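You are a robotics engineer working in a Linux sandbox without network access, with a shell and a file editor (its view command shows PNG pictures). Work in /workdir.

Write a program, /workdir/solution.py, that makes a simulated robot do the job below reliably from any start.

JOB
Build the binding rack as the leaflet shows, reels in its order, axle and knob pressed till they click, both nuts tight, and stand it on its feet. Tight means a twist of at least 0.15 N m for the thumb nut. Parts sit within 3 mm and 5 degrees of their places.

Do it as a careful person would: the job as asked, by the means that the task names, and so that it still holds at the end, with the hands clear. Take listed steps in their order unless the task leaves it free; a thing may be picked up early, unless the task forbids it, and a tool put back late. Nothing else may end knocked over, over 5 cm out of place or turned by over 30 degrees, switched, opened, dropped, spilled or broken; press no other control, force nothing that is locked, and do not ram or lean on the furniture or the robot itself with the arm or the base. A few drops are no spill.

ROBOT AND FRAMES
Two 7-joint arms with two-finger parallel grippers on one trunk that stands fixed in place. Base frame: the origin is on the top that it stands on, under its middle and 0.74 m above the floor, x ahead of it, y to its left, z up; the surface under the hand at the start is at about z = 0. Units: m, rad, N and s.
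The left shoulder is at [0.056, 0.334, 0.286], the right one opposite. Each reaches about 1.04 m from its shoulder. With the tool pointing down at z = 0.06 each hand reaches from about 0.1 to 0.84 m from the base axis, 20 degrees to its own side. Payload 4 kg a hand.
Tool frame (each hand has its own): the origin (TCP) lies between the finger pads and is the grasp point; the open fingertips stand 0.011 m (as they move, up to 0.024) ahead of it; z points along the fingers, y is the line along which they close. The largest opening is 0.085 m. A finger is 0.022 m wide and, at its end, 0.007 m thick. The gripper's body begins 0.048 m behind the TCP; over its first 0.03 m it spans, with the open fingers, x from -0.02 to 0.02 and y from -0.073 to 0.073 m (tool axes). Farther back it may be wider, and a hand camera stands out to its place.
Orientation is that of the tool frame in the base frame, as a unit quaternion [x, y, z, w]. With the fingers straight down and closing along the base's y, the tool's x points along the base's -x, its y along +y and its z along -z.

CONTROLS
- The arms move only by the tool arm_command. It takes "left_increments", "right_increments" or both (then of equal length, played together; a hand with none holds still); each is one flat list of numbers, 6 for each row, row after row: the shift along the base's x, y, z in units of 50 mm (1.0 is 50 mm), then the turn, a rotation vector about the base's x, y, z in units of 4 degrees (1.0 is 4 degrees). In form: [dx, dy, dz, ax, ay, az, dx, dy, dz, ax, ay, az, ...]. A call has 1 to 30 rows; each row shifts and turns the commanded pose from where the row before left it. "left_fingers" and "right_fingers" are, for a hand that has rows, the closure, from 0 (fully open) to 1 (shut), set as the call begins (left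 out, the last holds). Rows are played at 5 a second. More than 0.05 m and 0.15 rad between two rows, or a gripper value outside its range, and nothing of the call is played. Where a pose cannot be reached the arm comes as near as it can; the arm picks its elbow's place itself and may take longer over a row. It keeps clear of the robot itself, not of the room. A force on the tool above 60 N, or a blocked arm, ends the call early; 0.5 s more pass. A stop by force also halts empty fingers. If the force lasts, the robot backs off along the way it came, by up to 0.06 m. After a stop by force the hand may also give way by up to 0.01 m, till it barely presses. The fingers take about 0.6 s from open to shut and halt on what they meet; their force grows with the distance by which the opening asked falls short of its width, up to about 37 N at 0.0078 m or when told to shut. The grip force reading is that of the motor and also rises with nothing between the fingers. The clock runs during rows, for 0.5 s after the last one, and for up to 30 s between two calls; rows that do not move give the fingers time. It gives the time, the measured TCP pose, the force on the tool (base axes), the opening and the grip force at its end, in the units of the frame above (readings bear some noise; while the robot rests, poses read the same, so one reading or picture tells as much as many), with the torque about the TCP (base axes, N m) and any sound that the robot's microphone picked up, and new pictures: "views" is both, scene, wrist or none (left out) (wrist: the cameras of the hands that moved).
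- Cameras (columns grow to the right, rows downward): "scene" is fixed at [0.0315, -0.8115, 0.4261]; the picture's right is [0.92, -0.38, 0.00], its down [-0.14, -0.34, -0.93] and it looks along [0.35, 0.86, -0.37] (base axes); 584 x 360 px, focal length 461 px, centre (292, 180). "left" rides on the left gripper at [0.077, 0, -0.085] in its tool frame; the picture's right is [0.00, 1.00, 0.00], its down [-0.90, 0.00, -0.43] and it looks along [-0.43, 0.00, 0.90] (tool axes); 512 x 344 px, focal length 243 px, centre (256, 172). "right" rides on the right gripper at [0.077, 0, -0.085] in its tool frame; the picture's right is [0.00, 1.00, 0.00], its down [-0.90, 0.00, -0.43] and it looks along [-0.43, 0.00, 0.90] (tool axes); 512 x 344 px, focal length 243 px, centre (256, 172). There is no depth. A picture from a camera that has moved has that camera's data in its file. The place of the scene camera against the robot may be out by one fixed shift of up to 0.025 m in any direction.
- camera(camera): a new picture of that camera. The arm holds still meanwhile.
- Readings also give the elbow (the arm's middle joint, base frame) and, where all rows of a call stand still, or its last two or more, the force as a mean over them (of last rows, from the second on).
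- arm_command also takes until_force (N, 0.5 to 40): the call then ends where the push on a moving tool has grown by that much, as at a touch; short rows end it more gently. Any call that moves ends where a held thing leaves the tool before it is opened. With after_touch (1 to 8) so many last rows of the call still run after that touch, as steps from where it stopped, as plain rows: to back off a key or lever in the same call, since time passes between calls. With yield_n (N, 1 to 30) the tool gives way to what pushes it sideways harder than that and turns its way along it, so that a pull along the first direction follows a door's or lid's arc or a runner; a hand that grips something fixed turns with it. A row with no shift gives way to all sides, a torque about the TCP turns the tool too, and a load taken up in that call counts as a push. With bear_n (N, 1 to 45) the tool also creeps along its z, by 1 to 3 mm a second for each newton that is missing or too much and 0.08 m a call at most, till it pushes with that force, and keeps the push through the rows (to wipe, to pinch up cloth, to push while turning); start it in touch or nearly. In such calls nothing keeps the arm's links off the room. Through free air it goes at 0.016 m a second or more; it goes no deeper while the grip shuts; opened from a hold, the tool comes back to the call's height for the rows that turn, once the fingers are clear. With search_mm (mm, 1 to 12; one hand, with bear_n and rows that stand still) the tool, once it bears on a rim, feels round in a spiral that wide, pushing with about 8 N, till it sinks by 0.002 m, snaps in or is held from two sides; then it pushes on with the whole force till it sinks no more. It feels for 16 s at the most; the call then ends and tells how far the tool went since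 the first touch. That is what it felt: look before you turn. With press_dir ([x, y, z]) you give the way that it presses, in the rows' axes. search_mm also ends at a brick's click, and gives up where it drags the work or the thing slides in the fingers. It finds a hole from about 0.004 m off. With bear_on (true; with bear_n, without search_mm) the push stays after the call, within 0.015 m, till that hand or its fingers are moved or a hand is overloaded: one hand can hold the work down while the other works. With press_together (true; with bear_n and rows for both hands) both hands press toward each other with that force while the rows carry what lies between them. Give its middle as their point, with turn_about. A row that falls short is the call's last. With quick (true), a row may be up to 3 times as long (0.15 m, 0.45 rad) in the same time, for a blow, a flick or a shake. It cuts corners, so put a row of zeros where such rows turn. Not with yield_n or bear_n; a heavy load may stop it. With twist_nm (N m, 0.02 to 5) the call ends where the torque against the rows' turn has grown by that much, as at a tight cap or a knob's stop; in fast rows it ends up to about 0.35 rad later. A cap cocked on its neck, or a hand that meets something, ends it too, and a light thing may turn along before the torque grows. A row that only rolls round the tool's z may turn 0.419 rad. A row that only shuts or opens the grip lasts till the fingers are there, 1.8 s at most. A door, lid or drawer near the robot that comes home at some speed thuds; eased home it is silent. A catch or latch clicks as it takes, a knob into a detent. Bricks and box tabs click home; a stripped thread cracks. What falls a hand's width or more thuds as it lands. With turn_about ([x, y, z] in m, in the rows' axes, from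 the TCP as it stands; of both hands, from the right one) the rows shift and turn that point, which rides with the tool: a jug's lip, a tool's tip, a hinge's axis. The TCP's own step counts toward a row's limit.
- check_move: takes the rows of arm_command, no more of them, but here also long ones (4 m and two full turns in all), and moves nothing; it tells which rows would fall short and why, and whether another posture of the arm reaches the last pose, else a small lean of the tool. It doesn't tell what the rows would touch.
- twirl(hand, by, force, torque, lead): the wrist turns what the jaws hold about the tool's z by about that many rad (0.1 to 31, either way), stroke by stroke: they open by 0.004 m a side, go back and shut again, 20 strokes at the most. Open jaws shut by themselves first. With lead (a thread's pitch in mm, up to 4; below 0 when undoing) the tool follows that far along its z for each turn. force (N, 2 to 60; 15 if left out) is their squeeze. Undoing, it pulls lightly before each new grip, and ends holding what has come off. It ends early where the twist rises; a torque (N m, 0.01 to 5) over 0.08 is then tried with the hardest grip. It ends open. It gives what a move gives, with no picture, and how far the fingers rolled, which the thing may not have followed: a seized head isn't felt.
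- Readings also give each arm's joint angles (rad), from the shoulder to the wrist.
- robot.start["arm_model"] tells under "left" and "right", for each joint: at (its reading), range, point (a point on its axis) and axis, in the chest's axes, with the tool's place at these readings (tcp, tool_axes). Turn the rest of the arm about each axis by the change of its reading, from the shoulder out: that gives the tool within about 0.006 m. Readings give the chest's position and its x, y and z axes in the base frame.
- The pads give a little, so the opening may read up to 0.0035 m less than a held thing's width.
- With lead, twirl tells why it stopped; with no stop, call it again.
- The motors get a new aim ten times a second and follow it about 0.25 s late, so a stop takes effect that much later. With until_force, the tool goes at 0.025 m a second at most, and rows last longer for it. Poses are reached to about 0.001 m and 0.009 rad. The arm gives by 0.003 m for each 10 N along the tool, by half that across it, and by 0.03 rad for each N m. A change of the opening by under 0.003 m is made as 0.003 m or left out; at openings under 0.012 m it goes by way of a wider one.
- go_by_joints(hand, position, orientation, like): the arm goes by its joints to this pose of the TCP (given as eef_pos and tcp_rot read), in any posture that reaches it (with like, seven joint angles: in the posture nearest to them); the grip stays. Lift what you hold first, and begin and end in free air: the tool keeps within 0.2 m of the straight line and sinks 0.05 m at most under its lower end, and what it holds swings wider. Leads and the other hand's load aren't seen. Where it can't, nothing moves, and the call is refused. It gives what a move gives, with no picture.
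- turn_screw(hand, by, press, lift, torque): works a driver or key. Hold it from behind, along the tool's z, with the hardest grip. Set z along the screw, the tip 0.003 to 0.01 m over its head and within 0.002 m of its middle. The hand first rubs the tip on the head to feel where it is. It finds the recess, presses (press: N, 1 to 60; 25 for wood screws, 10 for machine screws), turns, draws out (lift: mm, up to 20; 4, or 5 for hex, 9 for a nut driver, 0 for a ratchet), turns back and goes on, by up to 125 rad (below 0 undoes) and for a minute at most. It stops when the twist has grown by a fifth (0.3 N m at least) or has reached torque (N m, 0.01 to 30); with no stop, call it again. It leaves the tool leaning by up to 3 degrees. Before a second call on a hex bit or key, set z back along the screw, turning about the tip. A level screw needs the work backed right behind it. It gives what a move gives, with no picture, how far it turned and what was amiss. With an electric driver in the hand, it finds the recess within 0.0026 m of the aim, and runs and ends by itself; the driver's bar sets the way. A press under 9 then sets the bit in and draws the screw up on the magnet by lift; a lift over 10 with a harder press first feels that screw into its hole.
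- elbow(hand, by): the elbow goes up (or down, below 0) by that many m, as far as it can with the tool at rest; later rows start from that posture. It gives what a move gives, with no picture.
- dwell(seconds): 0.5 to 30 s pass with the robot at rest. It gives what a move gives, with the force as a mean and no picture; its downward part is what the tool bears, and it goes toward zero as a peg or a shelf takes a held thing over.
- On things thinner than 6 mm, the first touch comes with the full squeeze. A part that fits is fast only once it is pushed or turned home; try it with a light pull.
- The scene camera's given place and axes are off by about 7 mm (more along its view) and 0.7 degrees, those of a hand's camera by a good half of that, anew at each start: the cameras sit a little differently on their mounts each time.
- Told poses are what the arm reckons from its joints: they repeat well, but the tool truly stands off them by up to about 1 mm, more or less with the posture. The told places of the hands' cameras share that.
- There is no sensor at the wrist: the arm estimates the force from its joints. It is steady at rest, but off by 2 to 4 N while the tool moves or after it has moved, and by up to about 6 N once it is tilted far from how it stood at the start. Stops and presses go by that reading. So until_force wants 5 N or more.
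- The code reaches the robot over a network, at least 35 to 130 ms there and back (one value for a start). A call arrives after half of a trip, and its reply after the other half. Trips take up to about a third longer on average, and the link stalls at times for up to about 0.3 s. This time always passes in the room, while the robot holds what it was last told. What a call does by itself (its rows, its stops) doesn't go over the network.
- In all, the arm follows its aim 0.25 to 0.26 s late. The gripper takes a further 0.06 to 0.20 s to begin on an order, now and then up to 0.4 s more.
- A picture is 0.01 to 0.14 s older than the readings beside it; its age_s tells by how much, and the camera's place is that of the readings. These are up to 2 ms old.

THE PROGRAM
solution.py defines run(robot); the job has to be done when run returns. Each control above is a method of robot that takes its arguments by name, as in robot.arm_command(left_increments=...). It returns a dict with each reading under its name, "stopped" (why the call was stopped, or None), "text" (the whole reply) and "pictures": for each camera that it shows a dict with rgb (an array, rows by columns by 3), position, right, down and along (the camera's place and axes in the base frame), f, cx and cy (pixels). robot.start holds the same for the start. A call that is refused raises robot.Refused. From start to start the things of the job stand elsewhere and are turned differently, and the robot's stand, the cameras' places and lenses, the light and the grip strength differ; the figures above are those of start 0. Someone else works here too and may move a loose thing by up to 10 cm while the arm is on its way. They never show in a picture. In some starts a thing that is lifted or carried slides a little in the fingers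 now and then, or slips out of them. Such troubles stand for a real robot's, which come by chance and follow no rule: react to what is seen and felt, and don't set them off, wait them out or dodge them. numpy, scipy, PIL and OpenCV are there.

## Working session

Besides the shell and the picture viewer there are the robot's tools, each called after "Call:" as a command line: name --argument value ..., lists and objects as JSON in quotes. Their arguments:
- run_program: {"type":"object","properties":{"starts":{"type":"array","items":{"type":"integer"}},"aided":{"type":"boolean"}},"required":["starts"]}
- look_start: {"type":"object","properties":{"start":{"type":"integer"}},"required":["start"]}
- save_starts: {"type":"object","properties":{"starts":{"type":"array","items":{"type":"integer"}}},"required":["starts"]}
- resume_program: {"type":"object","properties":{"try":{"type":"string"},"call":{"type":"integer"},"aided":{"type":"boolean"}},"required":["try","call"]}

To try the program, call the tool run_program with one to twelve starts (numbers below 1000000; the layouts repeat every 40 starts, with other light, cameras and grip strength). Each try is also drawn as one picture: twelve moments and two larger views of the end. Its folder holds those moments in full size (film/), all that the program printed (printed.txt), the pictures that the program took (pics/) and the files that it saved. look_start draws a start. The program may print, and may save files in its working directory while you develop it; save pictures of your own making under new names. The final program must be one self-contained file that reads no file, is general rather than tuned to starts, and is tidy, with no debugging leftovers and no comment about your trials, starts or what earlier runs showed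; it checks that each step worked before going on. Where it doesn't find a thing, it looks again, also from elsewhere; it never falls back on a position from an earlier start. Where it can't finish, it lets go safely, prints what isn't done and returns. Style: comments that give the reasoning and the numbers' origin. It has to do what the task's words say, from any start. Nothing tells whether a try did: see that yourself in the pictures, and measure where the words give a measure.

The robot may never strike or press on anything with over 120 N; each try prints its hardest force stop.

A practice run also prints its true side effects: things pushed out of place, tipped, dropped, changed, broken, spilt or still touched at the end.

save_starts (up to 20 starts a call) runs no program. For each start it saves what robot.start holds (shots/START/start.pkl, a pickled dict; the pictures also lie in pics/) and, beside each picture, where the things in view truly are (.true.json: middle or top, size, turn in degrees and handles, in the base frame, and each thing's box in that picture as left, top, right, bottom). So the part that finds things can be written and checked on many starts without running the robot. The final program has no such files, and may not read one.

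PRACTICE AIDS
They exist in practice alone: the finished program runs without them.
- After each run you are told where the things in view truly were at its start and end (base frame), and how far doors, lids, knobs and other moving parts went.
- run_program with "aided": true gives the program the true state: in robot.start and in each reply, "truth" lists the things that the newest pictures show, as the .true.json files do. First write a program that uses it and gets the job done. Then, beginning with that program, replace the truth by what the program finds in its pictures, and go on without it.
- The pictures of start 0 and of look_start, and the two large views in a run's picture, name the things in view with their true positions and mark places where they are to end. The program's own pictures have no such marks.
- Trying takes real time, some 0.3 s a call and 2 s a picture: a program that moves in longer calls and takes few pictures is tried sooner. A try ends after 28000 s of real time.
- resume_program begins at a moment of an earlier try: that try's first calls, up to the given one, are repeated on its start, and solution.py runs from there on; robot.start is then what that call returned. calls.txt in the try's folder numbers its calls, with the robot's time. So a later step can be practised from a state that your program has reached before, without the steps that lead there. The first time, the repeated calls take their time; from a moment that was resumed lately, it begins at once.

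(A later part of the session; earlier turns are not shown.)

View /workdir/tmp/a.png

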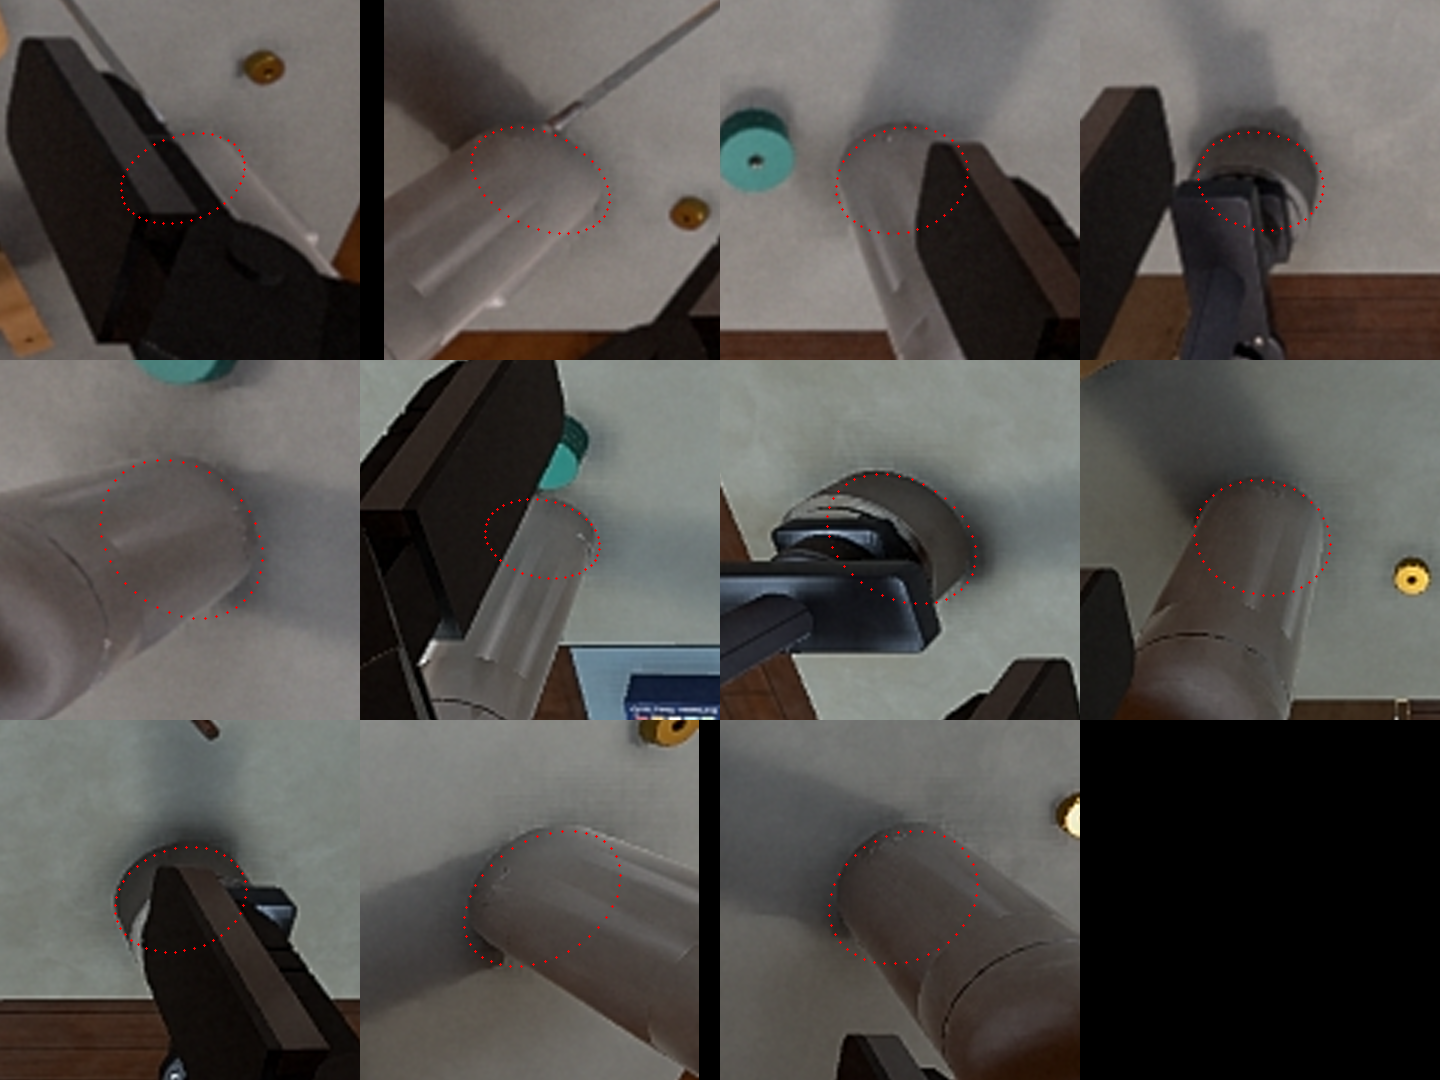

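```bash
cd /workdir && show(){ awk -v a="$2" -v b="$3" '/^  [0-9]+ t/{n=$1} n>=a&&n<=b' runs/028_start$1/dev.txt | grep -v OFF | cut -c1-${4:-220}; echo; }; show 0 581 597; show 3 360 383; show 7 738 757; show 0 805 819; show 5 524 562 130; show 1 385 392
```

```text
  581 t902 r1240 arm_c l 5  [0.294  0.0671 0.0846] F [-0.1  1.2  0.8] w 0.0584  
  582 t905 r1243 arm_c l 14 {'until_force': 10.0} [0.2937 0.0673 0.025 ] F [-0.4  0.4  0.3] w 0.0584  
  583 t906 r1244 arm_c l 3  [0.2935 0.0659 0.0249] F [ 0.   0.4 -0.1] w 0.0584  
  585 t908 r1245 arm_c l 2  [0.2943 0.0673 0.0248] F [-0.2  0.1  0.3] w 0.0584  
  587 t910 r1247 arm_c l 1 {'left_fingers': 1.0} [0.2942 0.0671 0.025 ] F [-0.6  1.   4.6] w 0.0439  
  588 t912 r1250 arm_c l 6  [0.2943 0.0675 0.0647] F [-0.8  2.3 -2.8] w 0.0439  
  589 t915 r1253 arm_c l 10  [0.3282 0.134  0.0642] F [ 0.5  1.3 -1.6] w 0.0439  
  590 t917 r1257 arm_c l 10  [0.3611 0.2011 0.0655] F [-0.1  0.1 -2.8] w 0.0439  
  591 t919 r1259 arm_c l 6  [0.3629 0.2004 0.0316] F [-2.3  1.7 14.1] w 0.0439  
  592 t921 r1262 arm_c l 5 {'until_force': 10.0} [0.3633 0.2002 0.0283] F [-1.6  2.3 22.7] w 0.0444  
  593 t923 r1264 arm_c l 1 {'left_fingers': 0.32} [0.3632 0.2002 0.0283] F [-0.3  0.3  0.1] w 0.0575  
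  594 t925 r1266 arm_c l 8  [0.3622 0.2034 0.1302] F [-0.2  1.   0.2] w 0.0575  
PRINT Mishap: the left hand fell short of its goal
  595 t926 r1267 arm_c l 3  [0.3626 0.2029 0.1384] F [-0.7  0.8 -0.6] w 0.0575  
  596 t928 r1269 go_by l   [0.2829 0.1635 0.2259] F [-0.8  0.1  0. ] w 0.0575 dq 0.01 
  597 t936 r1274 go_by l   [0.2364 0.5067 0.4498] F [-0.3 -0.5  0.4] w 0.0575 dq 0.03 

  362 t562 r676 arm_c l 1 {'left_fingers': 0.6} [0.3964 0.1024 0.2415] F [-0.5  1.1 -0.2] w 0.0343  
  363 t565 r678 go_by l   [0.397  0.1481 0.2464] F [-0.8  0.6  0.6] w 0.0343 dq 0.00 
  364 t567 r679 go_by l   [0.505  0.1759 0.1521] F [ 0.   0.4 -0.9] w 0.0343 dq 0.02 
== take knob [ 0.5108  0.1756 -0.0032] left lean 0 side 180 cost 1.29
    measure v366 knob True 31/1.00 31/1.00 31/1.00 moved [ 0.1  0.1 -0.8] turn [-0.7 -8.4  0.3] 
  367 t570 r682 arm_c l 7  [0.5055 0.176  0.066 ] F [ 0.2  0.8 -0.2] w 0.0343  
    measure v369 knob True 25/1.00 25/0.96 25/0.96 moved [ 0.5 -0.2 -2. ] turn [ -0.3 -10.6   0.5] 
  370 t572 r684 arm_c l 4  [0.5051 0.1753 0.0312] F [-0.3  0.1  0.1] w 0.0343  
  371 t574 r686 arm_c l 5 {'until_force': 10.0} [0.5062 0.1764 0.0234] F [-3.1  3.3  6.7] w 0.0343  
  372 t575 r687 arm_c l 3  [0.5063 0.176  0.0233] F [-5.   4.5 15.5] w 0.0348  
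  374 t577 r689 arm_c l 2  [0.5063 0.1752 0.0233] F [-5.   5.1 23.8] w 0.032  
  376 t579 r691 arm_c l 2  [0.5063 0.1752 0.0233] F [-6.7  4.2 30.9] w 0.032  
  378 t581 r692 arm_c l 2  [0.5063 0.175  0.0233] F [-7.   4.4 38.5] w 0.0325  
  379 t582 r694 arm_c l 1 {'left_fingers': 1.0} [0.5066 0.1759 0.0242] F [-3.7  5.1 38.8] w 0.024  
  380 t584 r696 arm_c l 6  [0.5043 0.1769 0.0479] F [-1.   0.9 -1. ] w 0.024  
PRINT Mishap: the left hand fell short of its goal
  381 t585 r698 arm_c l 4  [0.504  0.1773 0.0673] F [-0.2  1.2  0.2] w 0.024  
  382 t587 r701 arm_c l 7  [0.5056 0.175  0.1523] F [-1.2  2.1 -0.5] w 0.024  
== put_down left knob
    spare_place -> (None, array([ 0.32 , -0.   ,  0.004]), array([0., 0., 1.])) cpu 0
## ckpt 382 lower 3
  383 t590 r706 go_by l   [ 0.3576 -0.0598  0.2569] F [ 0.7  2.1 -1. ] w 0.024 dq 0.01 

  740 t1488 r2071 arm_c r 4  [0.2545 0.092  0.0329] F [0.3 0.  0.9] w 0.0344  
  741 t1490 r2072 arm_c r 5 {'until_force': 10.0} [0.2543 0.0918 0.0234] F [ 1.5 -1.3  5. ] w 0.0344  
  742 t1491 r2072 arm_c r 3  [0.2542 0.0919 0.0233] F [ 1.1 -2.4  9.1] w 0.0344  
  744 t1493 r2074 arm_c r 2  [0.2543 0.0918 0.0233] F [-0.9 -3.5 13.4] w 0.0344  
  746 t1495 r2075 arm_c r 2  [0.2544 0.0918 0.0233] F [-1.6 -4.7 17.6] w 0.0348  
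  748 t1496 r2077 arm_c r 2  [0.2543 0.0918 0.0232] F [-2.1 -5.9 21.7] w 0.0348  
  749 t1498 r2078 arm_c r 1 {'right_fingers': 1.0} [0.2555 0.0924 0.0244] F [-1.3 -5.2 22. ] w 0.0248  
  750 t1500 r2081 arm_c r 6  [0.2554 0.0915 0.0568] F [ 0.8 -0.3 -1.4] w 0.0248  
PRINT Mishap: the right hand fell short of its goal
  751 t1501 r2082 arm_c r 3  [0.2552 0.0915 0.0688] F [ 0.6 -0.6 -0.3] w 0.0248  
  752 t1503 r2085 arm_c r 7  [0.252  0.0922 0.1523] F [ 0.5 -0.1 -1.3] w 0.0248  
== put_down right knob
    spare_place -> (None, array([0.35 , 0.1  , 0.017]), array([ 1., -0.,  0.])) cpu 0
## ckpt 752 lower 0
  753 t1506 r2090 go_by r   [0.0989 0.1857 0.2062] F [ 0.6 -1.2  0. ] w 0.0248 dq 0.07 
754 REFUSED go_by_joints it found no way there; nothing moved
  755 t1508 r2093 go_by r   [0.124  0.139  0.2136] F [-0.4 -2.2  0.7] w 0.0248 dq 0.02 
  756 t1510 r2096 go_by r   [0.1772 0.0108 0.1946] F [-0.8 -1.6 -0.4] w 0.0248 dq 0.01 
  757 t1514 r2101 go_by r   [0.3199 0.1016 0.064 ] F [-2.  -2.3 -0.1] w 0.0248 dq 0.01 
    measure_hold v759 knob None 17/0.53 17/0.53 17/0.53 17/0.53 17/0.53 17/0.53 18/0.11 17/0.47 17/0.53 20/0.20 20/0.20 17/0.47 17/0.59 17/0.76 17/0.76 moved [-0.3 -0.1  0.6] turn [-0.   5.7 -0. ] 
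PRINT Mishap: no free way leads to the place for the knob
== put_down right knob
    spare_place -> None cpu 0
PRINT Mishap: there is no place to put the knob down
== put_down right knob
    spare_place -> None cpu 0
PRINT Mishap: there is no place to put the knob down
== put_down right knob
    spare_place -> None cpu 0
PRINT Mishap: there is no place to put the knob down
#### FAILED knob that did not get better with more tries
PRINT The rack is built and stands on its feet.
== put_down right knob
    spare_place -> None cpu 0

  807 t1232 r1614 arm_c l 4  [0.3216 0.0507 0.039 ] F [2.6 0.4 1. ] w 0.032  
  808 t1234 r1615 arm_c l 5 {'until_force': 10.0} [0.321  0.0497 0.0272] F [2.  0.4 0.9] w 0.032  
  809 t1235 r1616 arm_c l 3  [0.3216 0.0507 0.0275] F [1.9 0.7 1. ] w 0.032  
  811 t1237 r1617 arm_c l 1 {'left_fingers': 1.0} [0.3216 0.0506 0.0274] F [2.5 0.7 1.3] w 0.0177  
  812 t1239 r1620 arm_c l 6  [0.3211 0.0509 0.0728] F [ 1.5 -0.4 -0.3] w 0.0177  
  813 t1241 r1623 arm_c l 7  [0.3552 0.0504 0.1572] F [0.9 1.5 0.2] w 0.0177  
## ckpt 813 lower 0
  814 t1243 r1627 go_by l   [0.4315 0.0861 0.1785] F [ 1.3 -0.2  0.7] w 0.0177 dq 0.02 
  815 t1246 r1632 go_by l   [0.4805 0.2425 0.3474] F [0.5 0.5 1. ] w 0.0177 dq 0.02 
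  816 t1248 r1636 go_by l   [0.4791 0.1795 0.1728] F [ 0.2  2.8 22.7] w 0.0177 dq 0.03 
    measure_hold v818 sleeve None 39/0.49 39/0.49 39/0.49 39/0.49 39/0.49 36/0.58 41/0.46 41/0.46 39/0.49 45/0.44 45/0.42 41/0.51 39/0.49 38/0.50 37/0.51 moved [-0.1  0.2  6.6] turn [0.2 0.  0. ] est-true [ 0.5 -1.  -8.6
    measure v818 holder True 138/0.86 135/0.87 133/0.85 moved [-0.8  0.7  0. ] turn [-0.  -0.  -0.3] 
PRINT Mishap: no free way leads to the place for the sleeve
== put_down left sleeve
    spare_place -> (None, array([0.28 , 0.05 , 0.004]), array([0., 0., 1.])) cpu 0
## ckpt 818 lower 0
  819 t1251 r1644 go_by l   [0.4612 0.1096 0.218 ] F [-1.2  2.7  0.9] w 0.0177 dq 0.00 

  526 t1109 r2213 go_by l   [0.425  0.0922 0.1626] F [-1.8  4.2 -1.5] w 0.0175 dq 0.00 
    measure_hold v528 sleeve None 40/0.68 40/0.68 40/0.68 40/0.68 40/0.68 40/0.68 43/0.53 44/0.52 47/0.51 47/0.53 47/0.53 49/0.47 
    measure v528 holder True 136/0.82 134/0.81 134/0.81 moved [-0.6 -4.5 -0. ] turn [-0.   0.  -0.1] 
  529 t1112 r2221 arm_c l 7  [0.4331 0.1828 0.1438] F [ 0.2  1.1 -1.4] w 0.0175  
  530 t1114 r2225 arm_c l 5 {'until_force': 7.0} [0.433  0.182  0.1299] F [-0.6  2.3  0.1] w 0.0175  
  531 t1115 r2228 arm_c l 3  [0.4336 0.1827 0.1298] F [-0.7  1.4 -1. ] w 0.0175  
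  533 t1118 r2235 arm_c l 10 {'until_force': 7.0} [0.4336 0.1841 0.1095] F [-0.2  4.6  0. ] w 0.0175  ["stopped in row 7 (left han
== feel_in SHORT sleeve [0.4354 0.2013 0.0244] False
  534 t1120 r2240 arm_c l 6  [0.4337 0.1845 0.1097] F [-0.6  3.7  3.3] w 0.0175  
  535 t1122 r2245 arm_c l 6  [0.4329 0.1844 0.1098] F [-1.4  3.1  4.4] w 0.0175  
  536 t1124 r2249 arm_c l 6  [0.4341 0.1837 0.1094] F [-0.8  2.4  4. ] w 0.0175  
  537 t1125 r2254 arm_c l 6  [0.4331 0.1831 0.1101] F [-1.6  1.6  3.9] w 0.0175  
  538 t1127 r2259 arm_c l 6  [0.4325 0.185  0.1097] F [-0.2  0.6  3.3] w 0.0175  
  539 t1129 r2264 arm_c l 6  [0.4337 0.1854 0.1095] F [-0.4  0.9  2.8] w 0.0175  
  540 t1131 r2268 arm_c l 6  [0.4346 0.1852 0.1087] F [0.6 1.8 2.4] w 0.0175  
  541 t1133 r2272 arm_c l 6  [0.4328 0.1835 0.1095] F [0.7 2.5 4.8] w 0.0175  
  542 t1134 r2276 arm_c l 6  [0.4338 0.184  0.1088] F [-1.2  2.7  2.7] w 0.0175  
  543 t1136 r2280 arm_c l 6  [0.4346 0.1846 0.1088] F [-0.6  3.2  2.6] w 0.0175  
  544 t1138 r2285 arm_c l 6  [0.4334 0.1853 0.1098] F [1.  2.  3.9] w 0.0175  
  545 t1140 r2289 arm_c l 6  [0.434  0.1829 0.1096] F [0.7 3.  6.9] w 0.0175  
  546 t1142 r2293 arm_c l 6  [0.4323 0.1834 0.1092] F [0.3 2.9 4.6] w 0.0175  
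  547 t1144 r2297 arm_c l 6  [0.4344 0.1842 0.1088] F [1.3 3.7 3.1] w 0.0175  
  548 t1145 r2301 arm_c l 6  [0.4321 0.1846 0.11  ] F [-0.8  3.2  5.8] w 0.0175  
  549 t1147 r2305 arm_c l 6  [0.4339 0.1854 0.1096] F [-1.4  1.4  4.1] w 0.0175  
  550 t1149 r2310 arm_c l 6  [0.4325 0.1844 0.11  ] F [0.4 0.9 4.7] w 0.0175  
  551 t1151 r2314 arm_c l 6  [0.433  0.1854 0.1101] F [-0.5  0.7  2.8] w 0.0175  
  552 t1153 r2319 arm_c l 6  [0.4344 0.1843 0.1094] F [-1.1  4.5  3.6] w 0.0175  
  553 t1154 r2323 arm_c l 6  [0.4352 0.1835 0.1096] F [-0.9  3.3  3.3] w 0.0175  
  554 t1156 r2327 arm_c l 6  [0.4333 0.1845 0.109 ] F [0.7 2.1 1.9] w 0.0175  
  555 t1158 r2331 arm_c l 6  [0.4351 0.1851 0.1087] F [-0.7  2.1  1.7] w 0.0175  
  556 t1160 r2335 arm_c l 6  [0.4329 0.1825 0.1101] F [0.7 2.4 3.7] w 0.0175  
  557 t1162 r2339 arm_c l 6  [0.4346 0.184  0.109 ] F [0.3 3.2 3. ] w 0.0175  
    feel_in -> False [0.4367 0.2009 0.0238] cpu 0
PRINT Mishap: the sleeve does not come to rest in its place
  558 t1163 r2343 arm_c l 5  [0.4341 0.1842 0.1415] F [-0.3  2.6 -2.3] w 0.0175  
  559 t1165 r2348 arm_c l 7  [0.4248 0.0908 0.1634] F [ 0.2  3.8 -2.1] w 0.0175  
== put_down left sleeve
    spare_place -> ('holder', array([0.003, 0.   , 0.016]), array([0., 0., 1.])) cpu 0
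## ckpt 559 lower 0
  560 t1166 r2350 go_by l   [0.4238 0.0883 0.163 ] F [ 1.   3.4 -2.4] w 0.0175 dq 0.02 
    measure_hold v562 sleeve None 40/0.53 40/0.53 40/0.53 40/0.53 40/0.53 40/0.53 44/0.32 46/0.35 47/0.40 47/0.43 49/0.41 49/0.43 
    measure v562 holder True 131/0.86 130/0.85 131/0.85 moved [-0.9 -6.8 -0. ] turn [-0.   0.   0.4] 
PRINT Mishap: no free way leads to the place for the sleeve
== put_down left sleeve
    spare_place -> (None, array([0.28 , 0.1  , 0.004]), array([0., 0., 1.])) cpu 0
## ckpt 562 lower 0

  385 t607 r720 arm_c r 7  [ 0.2469 -0.0197  0.1575] F [-0.4  0.8 -1.7] w 0.0559  
## ckpt 385 lower 0
  386 t610 r724 go_by r   [ 0.1994 -0.0203  0.065 ] F [-0.2 -1.  -1.1] w 0.0559 dq 0.02 
    measure_hold v388 teal reel None 33/0.91 33/0.91 33/0.91 33/0.91 33/0.91 33/0.91 34/0.35 33/0.18 34/0.24 34/0.38 34/0.26 34/0.21 33/0.91 33/0.91 33/0.67 moved [-0.2 -0.1  0.3] turn [-0.1  0.1 -0. ] est-true [-0.2  0.
  389 t613 r728 arm_c r 6  [ 0.1998 -0.0942  0.0458] F [-0.1  0.8 -0.4] w 0.0559  
  390 t614 r730 arm_c r 5 {'until_force': 7.0} [ 0.2003 -0.0941  0.0447] F [0.5 2.  0.2] w 0.0559  ["stopped in row 3 (right hand): the force on the tool changed by as much as was asked; the commanded pose now lies on th
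  391 t616 r732 arm_c r 8 {'until_force': 7.0} [ 0.1996 -0.0935  0.0429] F [-0.3  0.4 -1.3] w 0.0559  ["stopped in row 3 (right hand): the force on the tool changed by as much as was asked; the commanded pose now lies on
PRINT Mishap: the teal reel does not come to rest in its place
  392 t617 r735 arm_c r 6  [ 0.1991 -0.0214  0.0654] F [-0.5 -0.3 -2.3] w 0.0559  
== put_down right teal reel
    spare_place -> (None, array([ 0.2  , -0.1  ,  0.004]), array([0., 0., 1.])) cpu 0
## ckpt 392 lower 0
```

```bash
cd /workdir && ls && wc -l src/*.py && cat build.sh py resume.sh && cat src/a_head.py src/b_arm.py
```

```text
build.sh
dsum.py
exp
lib.py
mock.py
off.py
pics
py
resume.sh
runs
shots
solution.py
src
src_old1
src_old2
start0
summ.py
tmp
tools.py
   180 src/a_head.py
   332 src/b_arm.py
   194 src/c_things.py
    97 src/d_view.py
   238 src/e_motion.py
   134 src/f_fit.py
   361 src/g_find.py
   173 src/h_look.py
   345 src/i_handle.py
   233 src/j_rack.py
   257 src/k_job.py
  2544 total
#!/bin/bash
# build.sh [extra files]: library + extras -> solution.py ; library alone -> lib.py
cd /workdir; cat src/*.py > lib.py; cat lib.py "$@" > solution.py
#!/bin/bash
cd /workdir; PYTHONPATH=/workdir:$PYTHONPATH OMP_NUM_THREADS=1 OPENBLAS_NUM_THREADS=1 exec python "$@"
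#!/bin/bash
# usage: resume.sh RUN CALL [experiment.py]
python - "$1" "$2" <<'P' > tmp/state.py
import sys,zlib,base64
print('_STATE=(%s,%r)'%(sys.argv[2],base64.b64encode(zlib.compress(open('runs/%s/ck_%s.pkl'%(sys.argv[1],sys.argv[2]),'rb').read()))))
P
./build.sh exp/dev.py tmp/state.py $3
"""Build the binding rack that the leaflet shows, and stand it on its feet.

The rack is built lying on its fixed cheek, with the axle and both rods upright, so that
every part goes on from above. The hands' cameras find the parts; each part is measured
again before it is taken and, in the fingers, before it is put on. Spacers, reels and
sleeves are carried all the way down to their seats by a hand that leans clear of the
shaft. The controller does not know the room, so postures and paths are planned here.

Units are m, rad and N, in the robot's base frame, unless a name or comment says degrees.
"""
import contextlib
import functools
import itertools

import cv2
import numpy as np
from scipy.spatial import cKDTree
from scipy.spatial.transform import Rotation

# ------------------------------------------------------------------ the kit, as measured
# A cheek is a T: a foot bar with a round-ended stem. Its own frame has the origin under
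# the axle hole, x along the bar, y up the stem and z through the board.
BOARD = 0.014
BAR_HALF, BAR_TOP, FOOT = 0.072, -0.056, -0.092
STEM_HALF, STEM_TOP = 0.022, 0.026
RODS = np.array([[-0.052, -0.074, 0.0], [0.052, -0.074, 0.0]])
ROD_R, AXLE_R = 0.003, 0.005
TIP_Z = 0.215                    # where the rods and the seated axle end
OVER_ALL = TIP_Z + 0.015         # a height that clears everything on the bench
AXLE_LENGTH, AXLE_STUB, COLLAR_R, COLLAR_H = 0.213, 0.012, 0.009, 0.003
# Outer radius, height and bore radius of the turned parts.
TURNED = {'reel': (0.028, 0.030, 0.006), 'spacer': (0.0115, 0.010, 0.006),
          'sleeve': (0.009, 0.087, 0.0038), 'nut': (0.013, 0.013, 0.003),
          'knob': (0.013, 0.020, 0.0), 'axle': (AXLE_R, AXLE_LENGTH, 0.0),
          'rod': (ROD_R, TIP_Z, 0.0)}
# Radius by which their lower and upper rims are rounded.
ROUNDINGS = {'reel': (0.001, 0.001), 'spacer': (0.0005, 0.0005), 'nut': (0.0008, 0.0008), 'knob': (0.0003, 0.0045)}
# The holder is a board with a socket for the axle and four pegs for the sleeves, along x.
HOLDER_HALF, HOLDER_H, PEG_TOP = (0.1275, 0.030), 0.016, 0.040
SOCKET_X, PEG_XS = -0.100, (-0.047, 0.003, 0.053, 0.103)
# The leaflet is an A3 sheet on a stand; the bench stands in a corner of the room.
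LEAFLET_W, LEAFLET_H, LEAFLET_SLOPE = 0.420, 0.297, np.radians(60)
BENCH_DEPTH, BENCH_WIDTH = 0.79, 1.17
# Where its view from above shows the four reels, from the fixed cheek to the knob.
LEAFLET_REELS = [(0.088 + 0.0193 * k, 0.044, 0) for k in range(4)]
# Hue (degrees) of each reel against the grey bench.
REEL_HUES = {'red': 0, 'yellow': 43, 'teal': 175, 'purple': 270}

HANDS = ('left', 'right')
X, Y, Z = np.eye(3)


class Trouble(Exception):
    """A step did not work out; the message says what was seen or felt."""


class NoRoom(Trouble):
    """Nothing can be moved to give the hands more room at these things."""

    def __init__(self, things):
        super().__init__(f'the hands cannot get at the {things[0].name} as they need to')
        self.things = things


# ------------------------------------------------------------------------------ geometry
def unit(v):
    v = np.asarray(v, float)
    return v / np.maximum(np.linalg.norm(v, axis=-1, keepdims=True), 1e-12)


def turn(axis, angle):
    """Rotation matrices about one axis, for one angle or an array of them."""
    angle = np.asarray(angle, float)[..., None, None]
    x, y, z = axis
    k = np.array([[0, -z, y], [z, 0, -x], [-y, x, 0]], float)
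    return np.eye(3) + np.sin(angle) * k + (1 - np.cos(angle)) * (k @ k)


def from_rotvec(v):
    return Rotation.from_rotvec(v).as_matrix()


def to_rotvec(R):
    return Rotation.from_matrix(R).as_rotvec()


def swing(a, b):
    """The smallest rotation that takes direction a to direction b."""
    axis = np.cross(unit(a), unit(b))
    return from_rotvec(unit(axis) * np.arctan2(np.linalg.norm(axis), unit(a) @ unit(b)))


def wrap(angle):
    return (angle + np.pi) % (2 * np.pi) - np.pi


def heading(v):
    return float(np.arctan2(v[1], v[0]))


def level(angle):
    """The level unit vector with this heading."""
    return np.array([np.cos(angle), np.sin(angle), 0.0])


def flat(v):
    return np.array([v[0], v[1], 0.0])


class Pose:
    """A place p and axes R (as columns). a @ b is pose b, given in a, seen from outside a."""

    def __init__(self, p=(0, 0, 0), R=None):
        self.p = np.array(p, float)
        self.R = np.eye(3) if R is None else np.array(R, float)

    def __matmul__(self, other):
        return Pose(self.at(other.p), self.R @ other.R)

    def inverse(self):
        return Pose(-self.R.T @ self.p, self.R.T)

    def at(self, local):
        return np.asarray(local, float) @ self.R.T + self.p

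    def local(self, point):
        return (np.asarray(point, float) - self.p) @ self.R

    def moved(self, shift):
        return Pose(self.p + shift, self.R)

    def raised(self, dz):
        return self.moved(dz * Z)

    def toward(self, other, share):
        return Pose(self.p + share * (other.p - self.p),
                    from_rotvec(share * to_rotvec(other.R @ self.R.T)) @ self.R)

    def distance(self, other):
        """Shift and turn between two poses."""
        return np.linalg.norm(other.p - self.p), np.linalg.norm(to_rotvec(other.R @ self.R.T))

    @property
    def yaw(self):
        return heading(self.R[:, 0])


def lying(point, yaw=0.0):
    return Pose(point, turn(Z, yaw))


def tool_axes(side, lean=0.0):
    """Fingers down, camera on the given heading, the hand leaning over to the camera's side."""
    return turn(Z, side) @ turn(Y, lean) @ np.diag([1.0, -1.0, -1.0])


def line(a, b, spacing):
    a, b = np.asarray(a, float), np.asarray(b, float)
    return np.linspace(a, b, max(2, int(np.ceil(np.linalg.norm(b - a) / spacing)) + 1))


def balls(points, radius):
    """Obstacles are sets of spheres: rows of x, y, z and radius."""
    points = np.asarray(points, float).reshape(-1, 3)
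    return np.column_stack([points, np.broadcast_to(radius, len(points))])


def cores(spheres):
    """Spheres bulge out of what they stand for; shrunk like this they lie just within it."""
    return spheres * (1, 1, 1, 0.55)


def slab_balls(x0, x1, y0, y1, height):
    """Spheres that fill a board lying on z = 0; they bulge out of it by about 2 mm."""
    r = height / 2
    xs = line([x0 + r], [x1 - r], 1.6 * r)[:, 0]
    ys = line([y0 + r], [y1 - r], 1.6 * r)[:, 0]
    return balls([(x, y, r) for x in xs for y in ys], r + 0.002)


# ------------------------------------------------------------------- the robot's own body
FULL_OPENING = 0.085
FINGER_HALF = 0.011
CAMERA_AT = np.array([0.077, 0.0, -0.085])
CAMERA_ALONG = unit([-0.43, 0.0, 0.90])


def finger_reach(opening):
    """How far the fingertips stand ahead of the TCP.

    Each finger swings on a 57 mm link; this gives the stated 11 mm open and 24 mm shut.
    """
    return -0.032 + np.sqrt(0.0568 ** 2 - (opening / 2 - 0.0054) ** 2)


def box(x0, x1, y0, y1, z0, z1, pose=None):
    """A box as its middle's pose and half sizes."""
    low, high = np.minimum([x0, y0, z0], [x1, y1, z1]), np.maximum([x0, y0, z0], [x1, y1, z1])
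    return (pose or Pose()) @ Pose((low + high) / 2), (high - low) / 2


def box_corners(pose, half):
    return pose.at(np.array(list(itertools.product((-1, 1), repeat=3))) * half)


def hand_boxes(opening):
    """The hand in the tool frame, measured in the other hand's pictures; fingers first."""
    tip, gap = finger_reach(opening), opening / 2
    wide = 0.064 + 0.13 * opening
    fingers = [box(-FINGER_HALF, FINGER_HALF, s * gap, s * (gap + 0.014), tip - 0.038, tip)
               for s in (-1, 1)]
    knuckles = [box(-0.019, 0.019, s * (gap + 0.002), s * (gap + 0.033), tip - 0.062, tip - 0.038)
                for s in (-1, 1)]
    return fingers + knuckles + [
        box(-0.020, 0.020, -wide, wide, -0.098, tip - 0.062),     # palm and linkage
        box(-0.038, 0.038, -0.038, 0.038, -0.170, -0.098),        # motor housing
        box(-0.053, -0.027, -0.018, 0.018, -0.116, -0.079),       # box opposite the camera
        box(0.035, 0.092, -0.022, 0.022, -0.122, -0.080),         # camera and its strut
        box(0.092, 0.100, -0.022, 0.022, -0.110, -0.090),
        box(0.030, 0.082, -0.047, 0.047, -0.165, -0.133)]         # wrist module


# The camera mast between the arms: its foot, the bracket on it and the pole leaning back.
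MAST = np.vstack([
    balls([0.028 * level(a) + z * Z for a in np.arange(8) * np.pi / 4 for z in (0.02, 0.05)], 0.024),
    balls([(x, y, 0.088) for x in np.linspace(-0.075, 0.05, 8) for y in (-0.018, 0.018)], 0.019),
    balls(line([0, 0, 0.1], [-0.2, 0, 0.73], 0.025), 0.026),
    balls(line([-0.2, 0, 0.73], [-0.17, 0, 0.9], 0.05), 0.07)])


class Arm:
    """Kinematics of one arm. All methods take arrays of postures or poses."""

    # Spheres along the links, as (from joint, to joint, share of the way, radius).
    LINKS = np.array([(1, 3, s, 0.052) for s in np.linspace(0.3, 0.85, 6)] + [(1, 3, 1, 0.062)]
                     + [(3, 5, s, 0.048) for s in np.linspace(0.15, 0.85, 6)] + [(3, 5, 1, 0.054)]
                     + [(5, 6, s, 0.043) for s in np.linspace(0.25, 0.85, 4)])
    # The controller swings the elbow by itself as a rolling joint passes about 2.5 rad.
    # Short of that, and of the other joints' ends, it moves the joints as little as it can.
    LOW = np.array([-2.75, -2.1, -2.5, 0.2, -2.5, -1.97, -2.5])
    HIGH = np.array([2.75, 2.1, 2.5, 2.47, 2.5, 1.97, 2.5])

    def __init__(self, start, hand):
        model = start['arm_model'][hand]
        chest = Pose(start['chest position'], np.array(start['chest axes']).T)
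        self.points = chest.at(model['point'])
        self.axes = unit(np.array(model['axis']) @ chest.R.T)
        self.tool = Pose(chest.at(model['tcp']),
                         Rotation.from_matrix(chest.R @ np.array(model['tool_axes']).T).as_matrix())
        # Restate the model for the upright arm, where all readings are zero.
        self.points, self.axes, p, R = self.forward(-np.array(model['at']))
        self.tool = Pose(p, R)
        self.signs = np.sign([self.axes[i, 1 if i % 2 else 2] for i in range(7)])
        self.shoulder = np.append(self.points[0, :2], self.points[1, 2])
        self.upper, self.fore, self.hand = np.diff(np.append(self.points[[1, 3, 5], 2], p[2]))
        self.column = np.vstack([balls(line(flat(self.shoulder), self.shoulder, 0.025), 0.051),
                                 balls(self.shoulder, 0.068)])

    def forward(self, q):
        """Joint places, joint axes and the tool's p and R."""
        q = np.asarray(q, float)
        R = np.broadcast_to(np.eye(3), q.shape[:-1] + (3, 3))
        shift = np.zeros(q.shape[:-1] + (3,))
        points, axes = [], []
        for i in range(7):
            points.append(R @ self.points[i] + shift)
            axes.append(R @ self.axes[i])
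            R = R @ turn(self.axes[i], q[..., i])
            shift = points[-1] - R @ self.points[i]
        return np.stack(points, -2), np.stack(axes, -2), R @ self.tool.p + shift, R @ self.tool.R

    def follow(self, q, p, R, rounds=3):
        """The postures nearest to q with the tool at p, R, and whether they get there."""
        for step in range(rounds + 1):
            points, axes, p_now, R_now = self.forward(q)
            error = np.hstack([p - p_now, to_rotvec(R @ R_now.transpose(0, 2, 1))])
            if step == rounds:
                return q, np.abs(error).max(1) < 0.001
            J = np.concatenate([np.cross(axes, p_now[:, None] - points), axes], axis=2)
            change = J @ np.linalg.solve(J.transpose(0, 2, 1) @ J + 1e-5 * np.eye(6), error[..., None])
            q = q + np.clip(change[..., 0], -0.4, 0.4)

    def inverse(self, p, R, swivel, wrist):
        """Postures with the elbow swung by swivel from its top, for a wrist bend of sign wrist.

        The closed form for a ball shoulder and wrist is off by the links' 12 mm side
        steps, which follow() then takes out.
        """
        def roll_bend_roll(M, sign):
            return np.stack([np.arctan2(sign * M[:, 1, 2], sign * M[:, 0, 2]),
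                             sign * np.arccos(np.clip(M[:, 2, 2], -1, 1)),
                             np.arctan2(sign * M[:, 2, 1], -sign * M[:, 2, 0])], 1)

        reach = p - R[:, :, 2] * self.hand - self.shoulder
        along = unit(reach)
        span = np.clip(np.linalg.norm(reach, axis=1), 0.15, self.upper + self.fore - 1e-4)
        bend = np.arccos((span ** 2 - self.upper ** 2 - self.fore ** 2) / (2 * self.upper * self.fore))
        ahead = (self.upper ** 2 - self.fore ** 2 + span ** 2) / (2 * span)
        up = unit(Z - along * along[:, 2:])
        out = np.cos(swivel)[:, None] * up + np.sin(swivel)[:, None] * np.cross(up, along)
        link = unit(along * ahead[:, None] + out * np.sqrt(self.upper ** 2 - ahead ** 2)[:, None])
        hinge = unit(np.cross(link, along)) * self.signs[3]
        upper = np.stack([np.cross(hinge, link), hinge, link], 2)
        a, b = roll_bend_roll(upper, 1), roll_bend_roll(upper, -1)
        shoulder = np.where(((a ** 2).sum(1) <= (b ** 2).sum(1))[:, None], a, b)
        fore = upper @ turn(Y, bend * self.signs[3])
        rest = roll_bend_roll(fore.transpose(0, 2, 1) @ R @ self.tool.R.T, wrist)
        q = np.column_stack([shoulder, bend * self.signs[3], rest]) * self.signs
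        return self.follow(q, p, R, rounds=4)

    def within(self, q):
        return ((q > self.LOW) & (q < self.HIGH)).all(-1)

    @staticmethod
    def strain(q):
        """A cost for nearness to the joints' ends, a straight elbow and a straight wrist."""
        q = np.abs(q)
        return ((np.maximum(q[..., [0, 2, 4, 6]] - 1.9, 0) ** 2).sum(-1) * 2
                + np.maximum(q[..., 3] - 2.3, 0) * 3 + np.maximum(0.6 - q[..., 3], 0) * 3
                + np.maximum(q[..., 5] - 1.8, 0) * 3 + np.maximum(0.45 - q[..., 5], 0) * 4)

    def link_balls(self, joints):
        """Middles of the LINKS spheres, from the joint places."""
        a, b = (joints[..., self.LINKS[:, k].astype(int), :] for k in (0, 1))
        return a + (b - a) * self.LINKS[:, 2:3]

    def body(self, q, opening):
        """The whole arm as an obstacle for the other one."""
        joints, _, p, R = self.forward(q)
        wide = 0.03 + opening / 4
        hand = [((0, 0, -0.12), 0.055), ((0.07, 0, -0.10), 0.04), ((0.05, 0.025, -0.15), 0.04),
                ((0.05, -0.025, -0.15), 0.04), ((0, wide, -0.06), 0.04), ((0, -wide, -0.06), 0.04),
                ((0, opening / 2, 0), 0.03), ((0, -opening / 2, 0), 0.03)]
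        return np.vstack([self.column, balls(self.link_balls(joints), self.LINKS[:, 3]),
                          balls(Pose(p, R).at([c for c, _ in hand]), [r for _, r in hand])])


class Room:
    """What one arm has to keep clear of, and with what in its hand.

    Clearances are what is left beyond a margin: 3 mm for the hand, whose place is known
    to about 1 mm, 15 mm for the links, and 12 mm more toward the robot itself, where the
    controller would step in. A load has none, since it may lie close by its neighbours.
    """
    FAR = 0.06

    def __init__(self, arm, things, robot_parts, corner, floor, opening, load, mates):
        """load is a list of boxes in the tool frame. It and the fingers may come as near as
        they like to the bench and to the spheres in mates."""
        self.arm, self.corner, self.floor = arm, corner, floor
        margin = np.array([0, 0, 0, 0.012])
        self.cloud = np.vstack([mates, things, robot_parts + margin])
        for_hand = np.vstack([self.cloud, arm.column + margin]) + (0, 0, 0, 0.003)
        for_load = np.vstack([things, robot_parts, arm.column]) - (0, 0, 0, 0.002)
        self.boxes = [(pose, half, k < 2, for_hand[len(mates) * (k < 2):].astype(np.float32))
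                      for k, (pose, half) in enumerate(hand_boxes(opening))]
        self.boxes += [(pose, half, True, for_load.astype(np.float32)) for pose, half in load]

    def hand_clearance(self, p, R):
        clear = np.full(len(p), self.FAR)
        for pose, half, may_touch, cloud in self.boxes:
            centres, radii = cloud[:, :3], cloud[:, 3]
            middle, axes = p + R @ pose.p, R @ pose.R
            spread = np.abs(axes) @ half
            above = middle[:, 2] - spread[:, 2] - self.floor
            above = np.where(above > -0.002, self.FAR, above) if may_touch and not self.floor \
                else above - 0.008
            clear = np.minimum(clear, np.minimum(
                above, (self.corner - middle[:, :2] - spread[:, :2]).min(1) - 0.015))
            middle = middle.astype(np.float32)
            apart = (middle ** 2).sum(1)[:, None] + (centres ** 2).sum(1) - 2 * middle @ centres.T
            i, j = np.nonzero(apart < (np.linalg.norm(half) + radii + self.FAR / 2) ** 2)
            beyond = np.abs(np.einsum('nij,ni->nj', axes[i], centres[j] - middle[i])) - half
            gap = np.linalg.norm(np.maximum(beyond, 0), axis=1) + np.minimum(beyond.max(1), 0)
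            np.minimum.at(clear, i, gap - radii[j])
        return clear

    def link_clearance(self, joints):
        middles = self.arm.link_balls(joints)
        radii = self.arm.LINKS[:, 3] + 0.015
        walls = np.minimum((self.corner - middles[..., :2]).min(-1), middles[..., 2] - self.floor)
        # The upper arm's root cannot shun a wall that stands close by the shoulder.
        root = np.where(np.arange(len(radii)) < 3, 0.015, 0)
        clear = (walls - radii + root).min(-1)
        cloud = self.cloud[self.cloud[:, 2] + self.cloud[:, 3] > middles[..., 2].min() - 0.12]
        centres = cloud[:, :3].astype(np.float32)
        for k, radius in enumerate(radii):
            middle = middles[:, k].astype(np.float32)
            apart = (middle ** 2).sum(1)[:, None] + (centres ** 2).sum(1) - 2 * middle @ centres.T
            clear = np.minimum(clear, (np.sqrt(np.maximum(apart, 0)) - cloud[:, 3]).min(1) - radius)
        return np.minimum(clear, self.FAR)

    def line_clearance(self, p, R):
        """The hand's least clearance along each of the lines that sample_lines gives."""
        return self.hand_clearance(p.reshape(-1, 3), R.reshape(-1, 3, 3)).reshape(p.shape[:2]).min(1)

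    def clearance(self, q):
        joints, _, p, R = self.arm.forward(q)
        return np.minimum(self.hand_clearance(p, R), self.link_clearance(joints))

    def postures(self, options, q_now):
        """Rank ways to run through a few tool poses in straight lines.

        options is a list of (cost, poses), all with equally many poses. Gives a list of
        (cost, option's index, postures at the first and the last pose), the best first.
        """
        p, R = sample_lines([poses for _, poses in options])
        steps, clear = p.shape[1], self.line_clearance(p, R)
        tries = np.array(list(itertools.product(
            np.flatnonzero(clear > 0), np.radians([0, -12, 12, -25, 25, -45, 45]), (1, -1))))
        if not len(tries):
            return []
        index, swivel = tries[:, 0].astype(int), tries[:, 1]
        q, good = self.arm.inverse(p[index, 0], R[index, 0], swivel, tries[:, 2])
        first, strain, links = q.copy(), np.zeros(len(q)), np.full(len(q), self.FAR)
        alive = np.flatnonzero(good & self.arm.within(q))
        for step in range(steps):
            if not len(alive):
                return []
            new, good = self.arm.follow(q[alive], p[index[alive], step], R[index[alive], step], 2)
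            good &= self.arm.within(new) & (np.abs(new - q[alive]).max(1) < 0.45)
            q[alive] = new
            strain[alive] = np.maximum(strain[alive], self.arm.strain(new))
            if step % 2 == 0 or step == steps - 1:
                links[alive] = np.minimum(links[alive], self.link_clearance(self.arm.forward(new)[0]))
            alive = alive[good & (links[alive] > 0)]
        cost = (np.array([c for c, _ in options])[index] + strain + 0.4 * np.abs(swivel)
                + 80 * np.maximum(0.015 - clear[index], 0) + 30 * np.maximum(0.035 - links, 0)
                + 0.15 * np.abs(first - q_now).max(1) + 0.03 * np.abs(first - q_now).sum(1))
        return [(cost[k], index[k], first[k], q[k]) for k in alive[np.argsort(cost[alive])]]

    def path(self, q0, q1, spare=0.015):
        """Postures that lead from q0 to q1 in straight joint moves, or None.

        The way keeps spare room beyond the margins, less only as near an end as is needed there.
        From an end within the margins it has to get out soon.
        """
        ends = np.array([q0, q1])
        end_clear, end_p = self.clearance(ends), self.arm.forward(ends)[2]

        def free(a, b):
            q = np.linspace(a, b, 3 + int(np.abs(b - a).max() / 0.04))
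            _, _, p, R = self.arm.forward(q)
            if (R[:, 2, 2] > -0.25).any():
                return False
            away = np.linalg.norm(p[:, None] - end_p, axis=2)
            ramp = np.minimum(end_clear + 0.5 * away, end_clear.clip(0) + 0.1 * away) - 0.002
            need = np.clip(ramp.min(1), -0.015, spare)
            return all((self.clearance(q[part]) >= need[part]).all()
                       for part in (slice(2, None, 5), slice(None)) if len(q[part]))

        if free(q0, q1):
            return [q1]
        # Detours run through postures above the two ends and above places between them.
        rng = np.random.default_rng(0)
        share = np.r_[np.repeat([0.0, 1.0], 24), rng.uniform(0.1, 0.9, 72)][:, None]
        q = q0 + share * (q1 - q0)
        _, _, p, R = self.arm.forward(q)
        shift = rng.normal(0, 0.06, p.shape) * rng.uniform(0, 1.5, (len(p), 1))
        shift[:, 2] = rng.uniform(0.04, np.maximum(0.5 - p[:, 2], 0.1))
        upright = np.cross(R[:, :, 2], -Z) * rng.uniform(0, 1, (len(p), 1)) ** 2
        for part in np.linspace(0.2, 1, 5):
            q, good = self.arm.follow(q, p + part * shift, from_rotvec(part * upright) @ R)
        q = q[good & (np.abs(q) < self.arm.HIGH + 0.05).all(1)]
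        q = q[self.clearance(q) > min(spare, end_clear.max())] if len(q) else q
        nodes = np.vstack([ends, q])
        length = np.linalg.norm(nodes[:, None] - nodes, axis=2) + 0.4
        length[0, 1] = length[1, 0] = np.inf
        checked = set()
        for _ in range(400):
            route = shortest_route(length)
            if route is None:
                break
            for a, b in zip(route, route[1:]):
                if (a, b) not in checked and not free(nodes[a], nodes[b]):
                    length[a, b] = length[b, a] = np.inf
                    break
                checked.add((a, b))
            else:
                return list(nodes[route[1:]])
        return None


def shortest_route(length):
    """The shortest chain of nodes from 0 to 1 in a matrix of lengths, or None."""
    best, before = length[0].copy(), np.zeros(len(length), int)
    for _ in range(4):
        through = best[:, None] + length
        better = through.min(0) < best
        before[better], best[better] = through.argmin(0)[better], through.min(0)[better]
    if not np.isfinite(best[1]):
        return None
    route = [1]
    while route[0] != 0:
        route.insert(0, before[route[0]])
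    return route


def sample_lines(chains):
    """p and R at most 15 mm and 0.12 rad apart along each chain of poses."""
    p = np.array([[pose.p for pose in chain] for chain in chains])
    R = np.array([[pose.R for pose in chain] for chain in chains])
    all_p, all_R = [p[:, 0]], [R[:, 0]]
    for k in range(p.shape[1] - 1):
        shift, spin = p[:, k + 1] - p[:, k], to_rotvec(R[:, k + 1] @ R[:, k].transpose(0, 2, 1))
        steps = max(np.linalg.norm(shift, axis=1).max() / 0.015, np.linalg.norm(spin, axis=1).max() / 0.12)
        for share in np.linspace(0, 1, int(steps) + 2)[1:]:
            all_p.append(p[:, k] + share * shift)
            all_R.append(from_rotvec(share * spin) @ R[:, k])
    return np.stack(all_p, 1), np.stack(all_R, 1)
```

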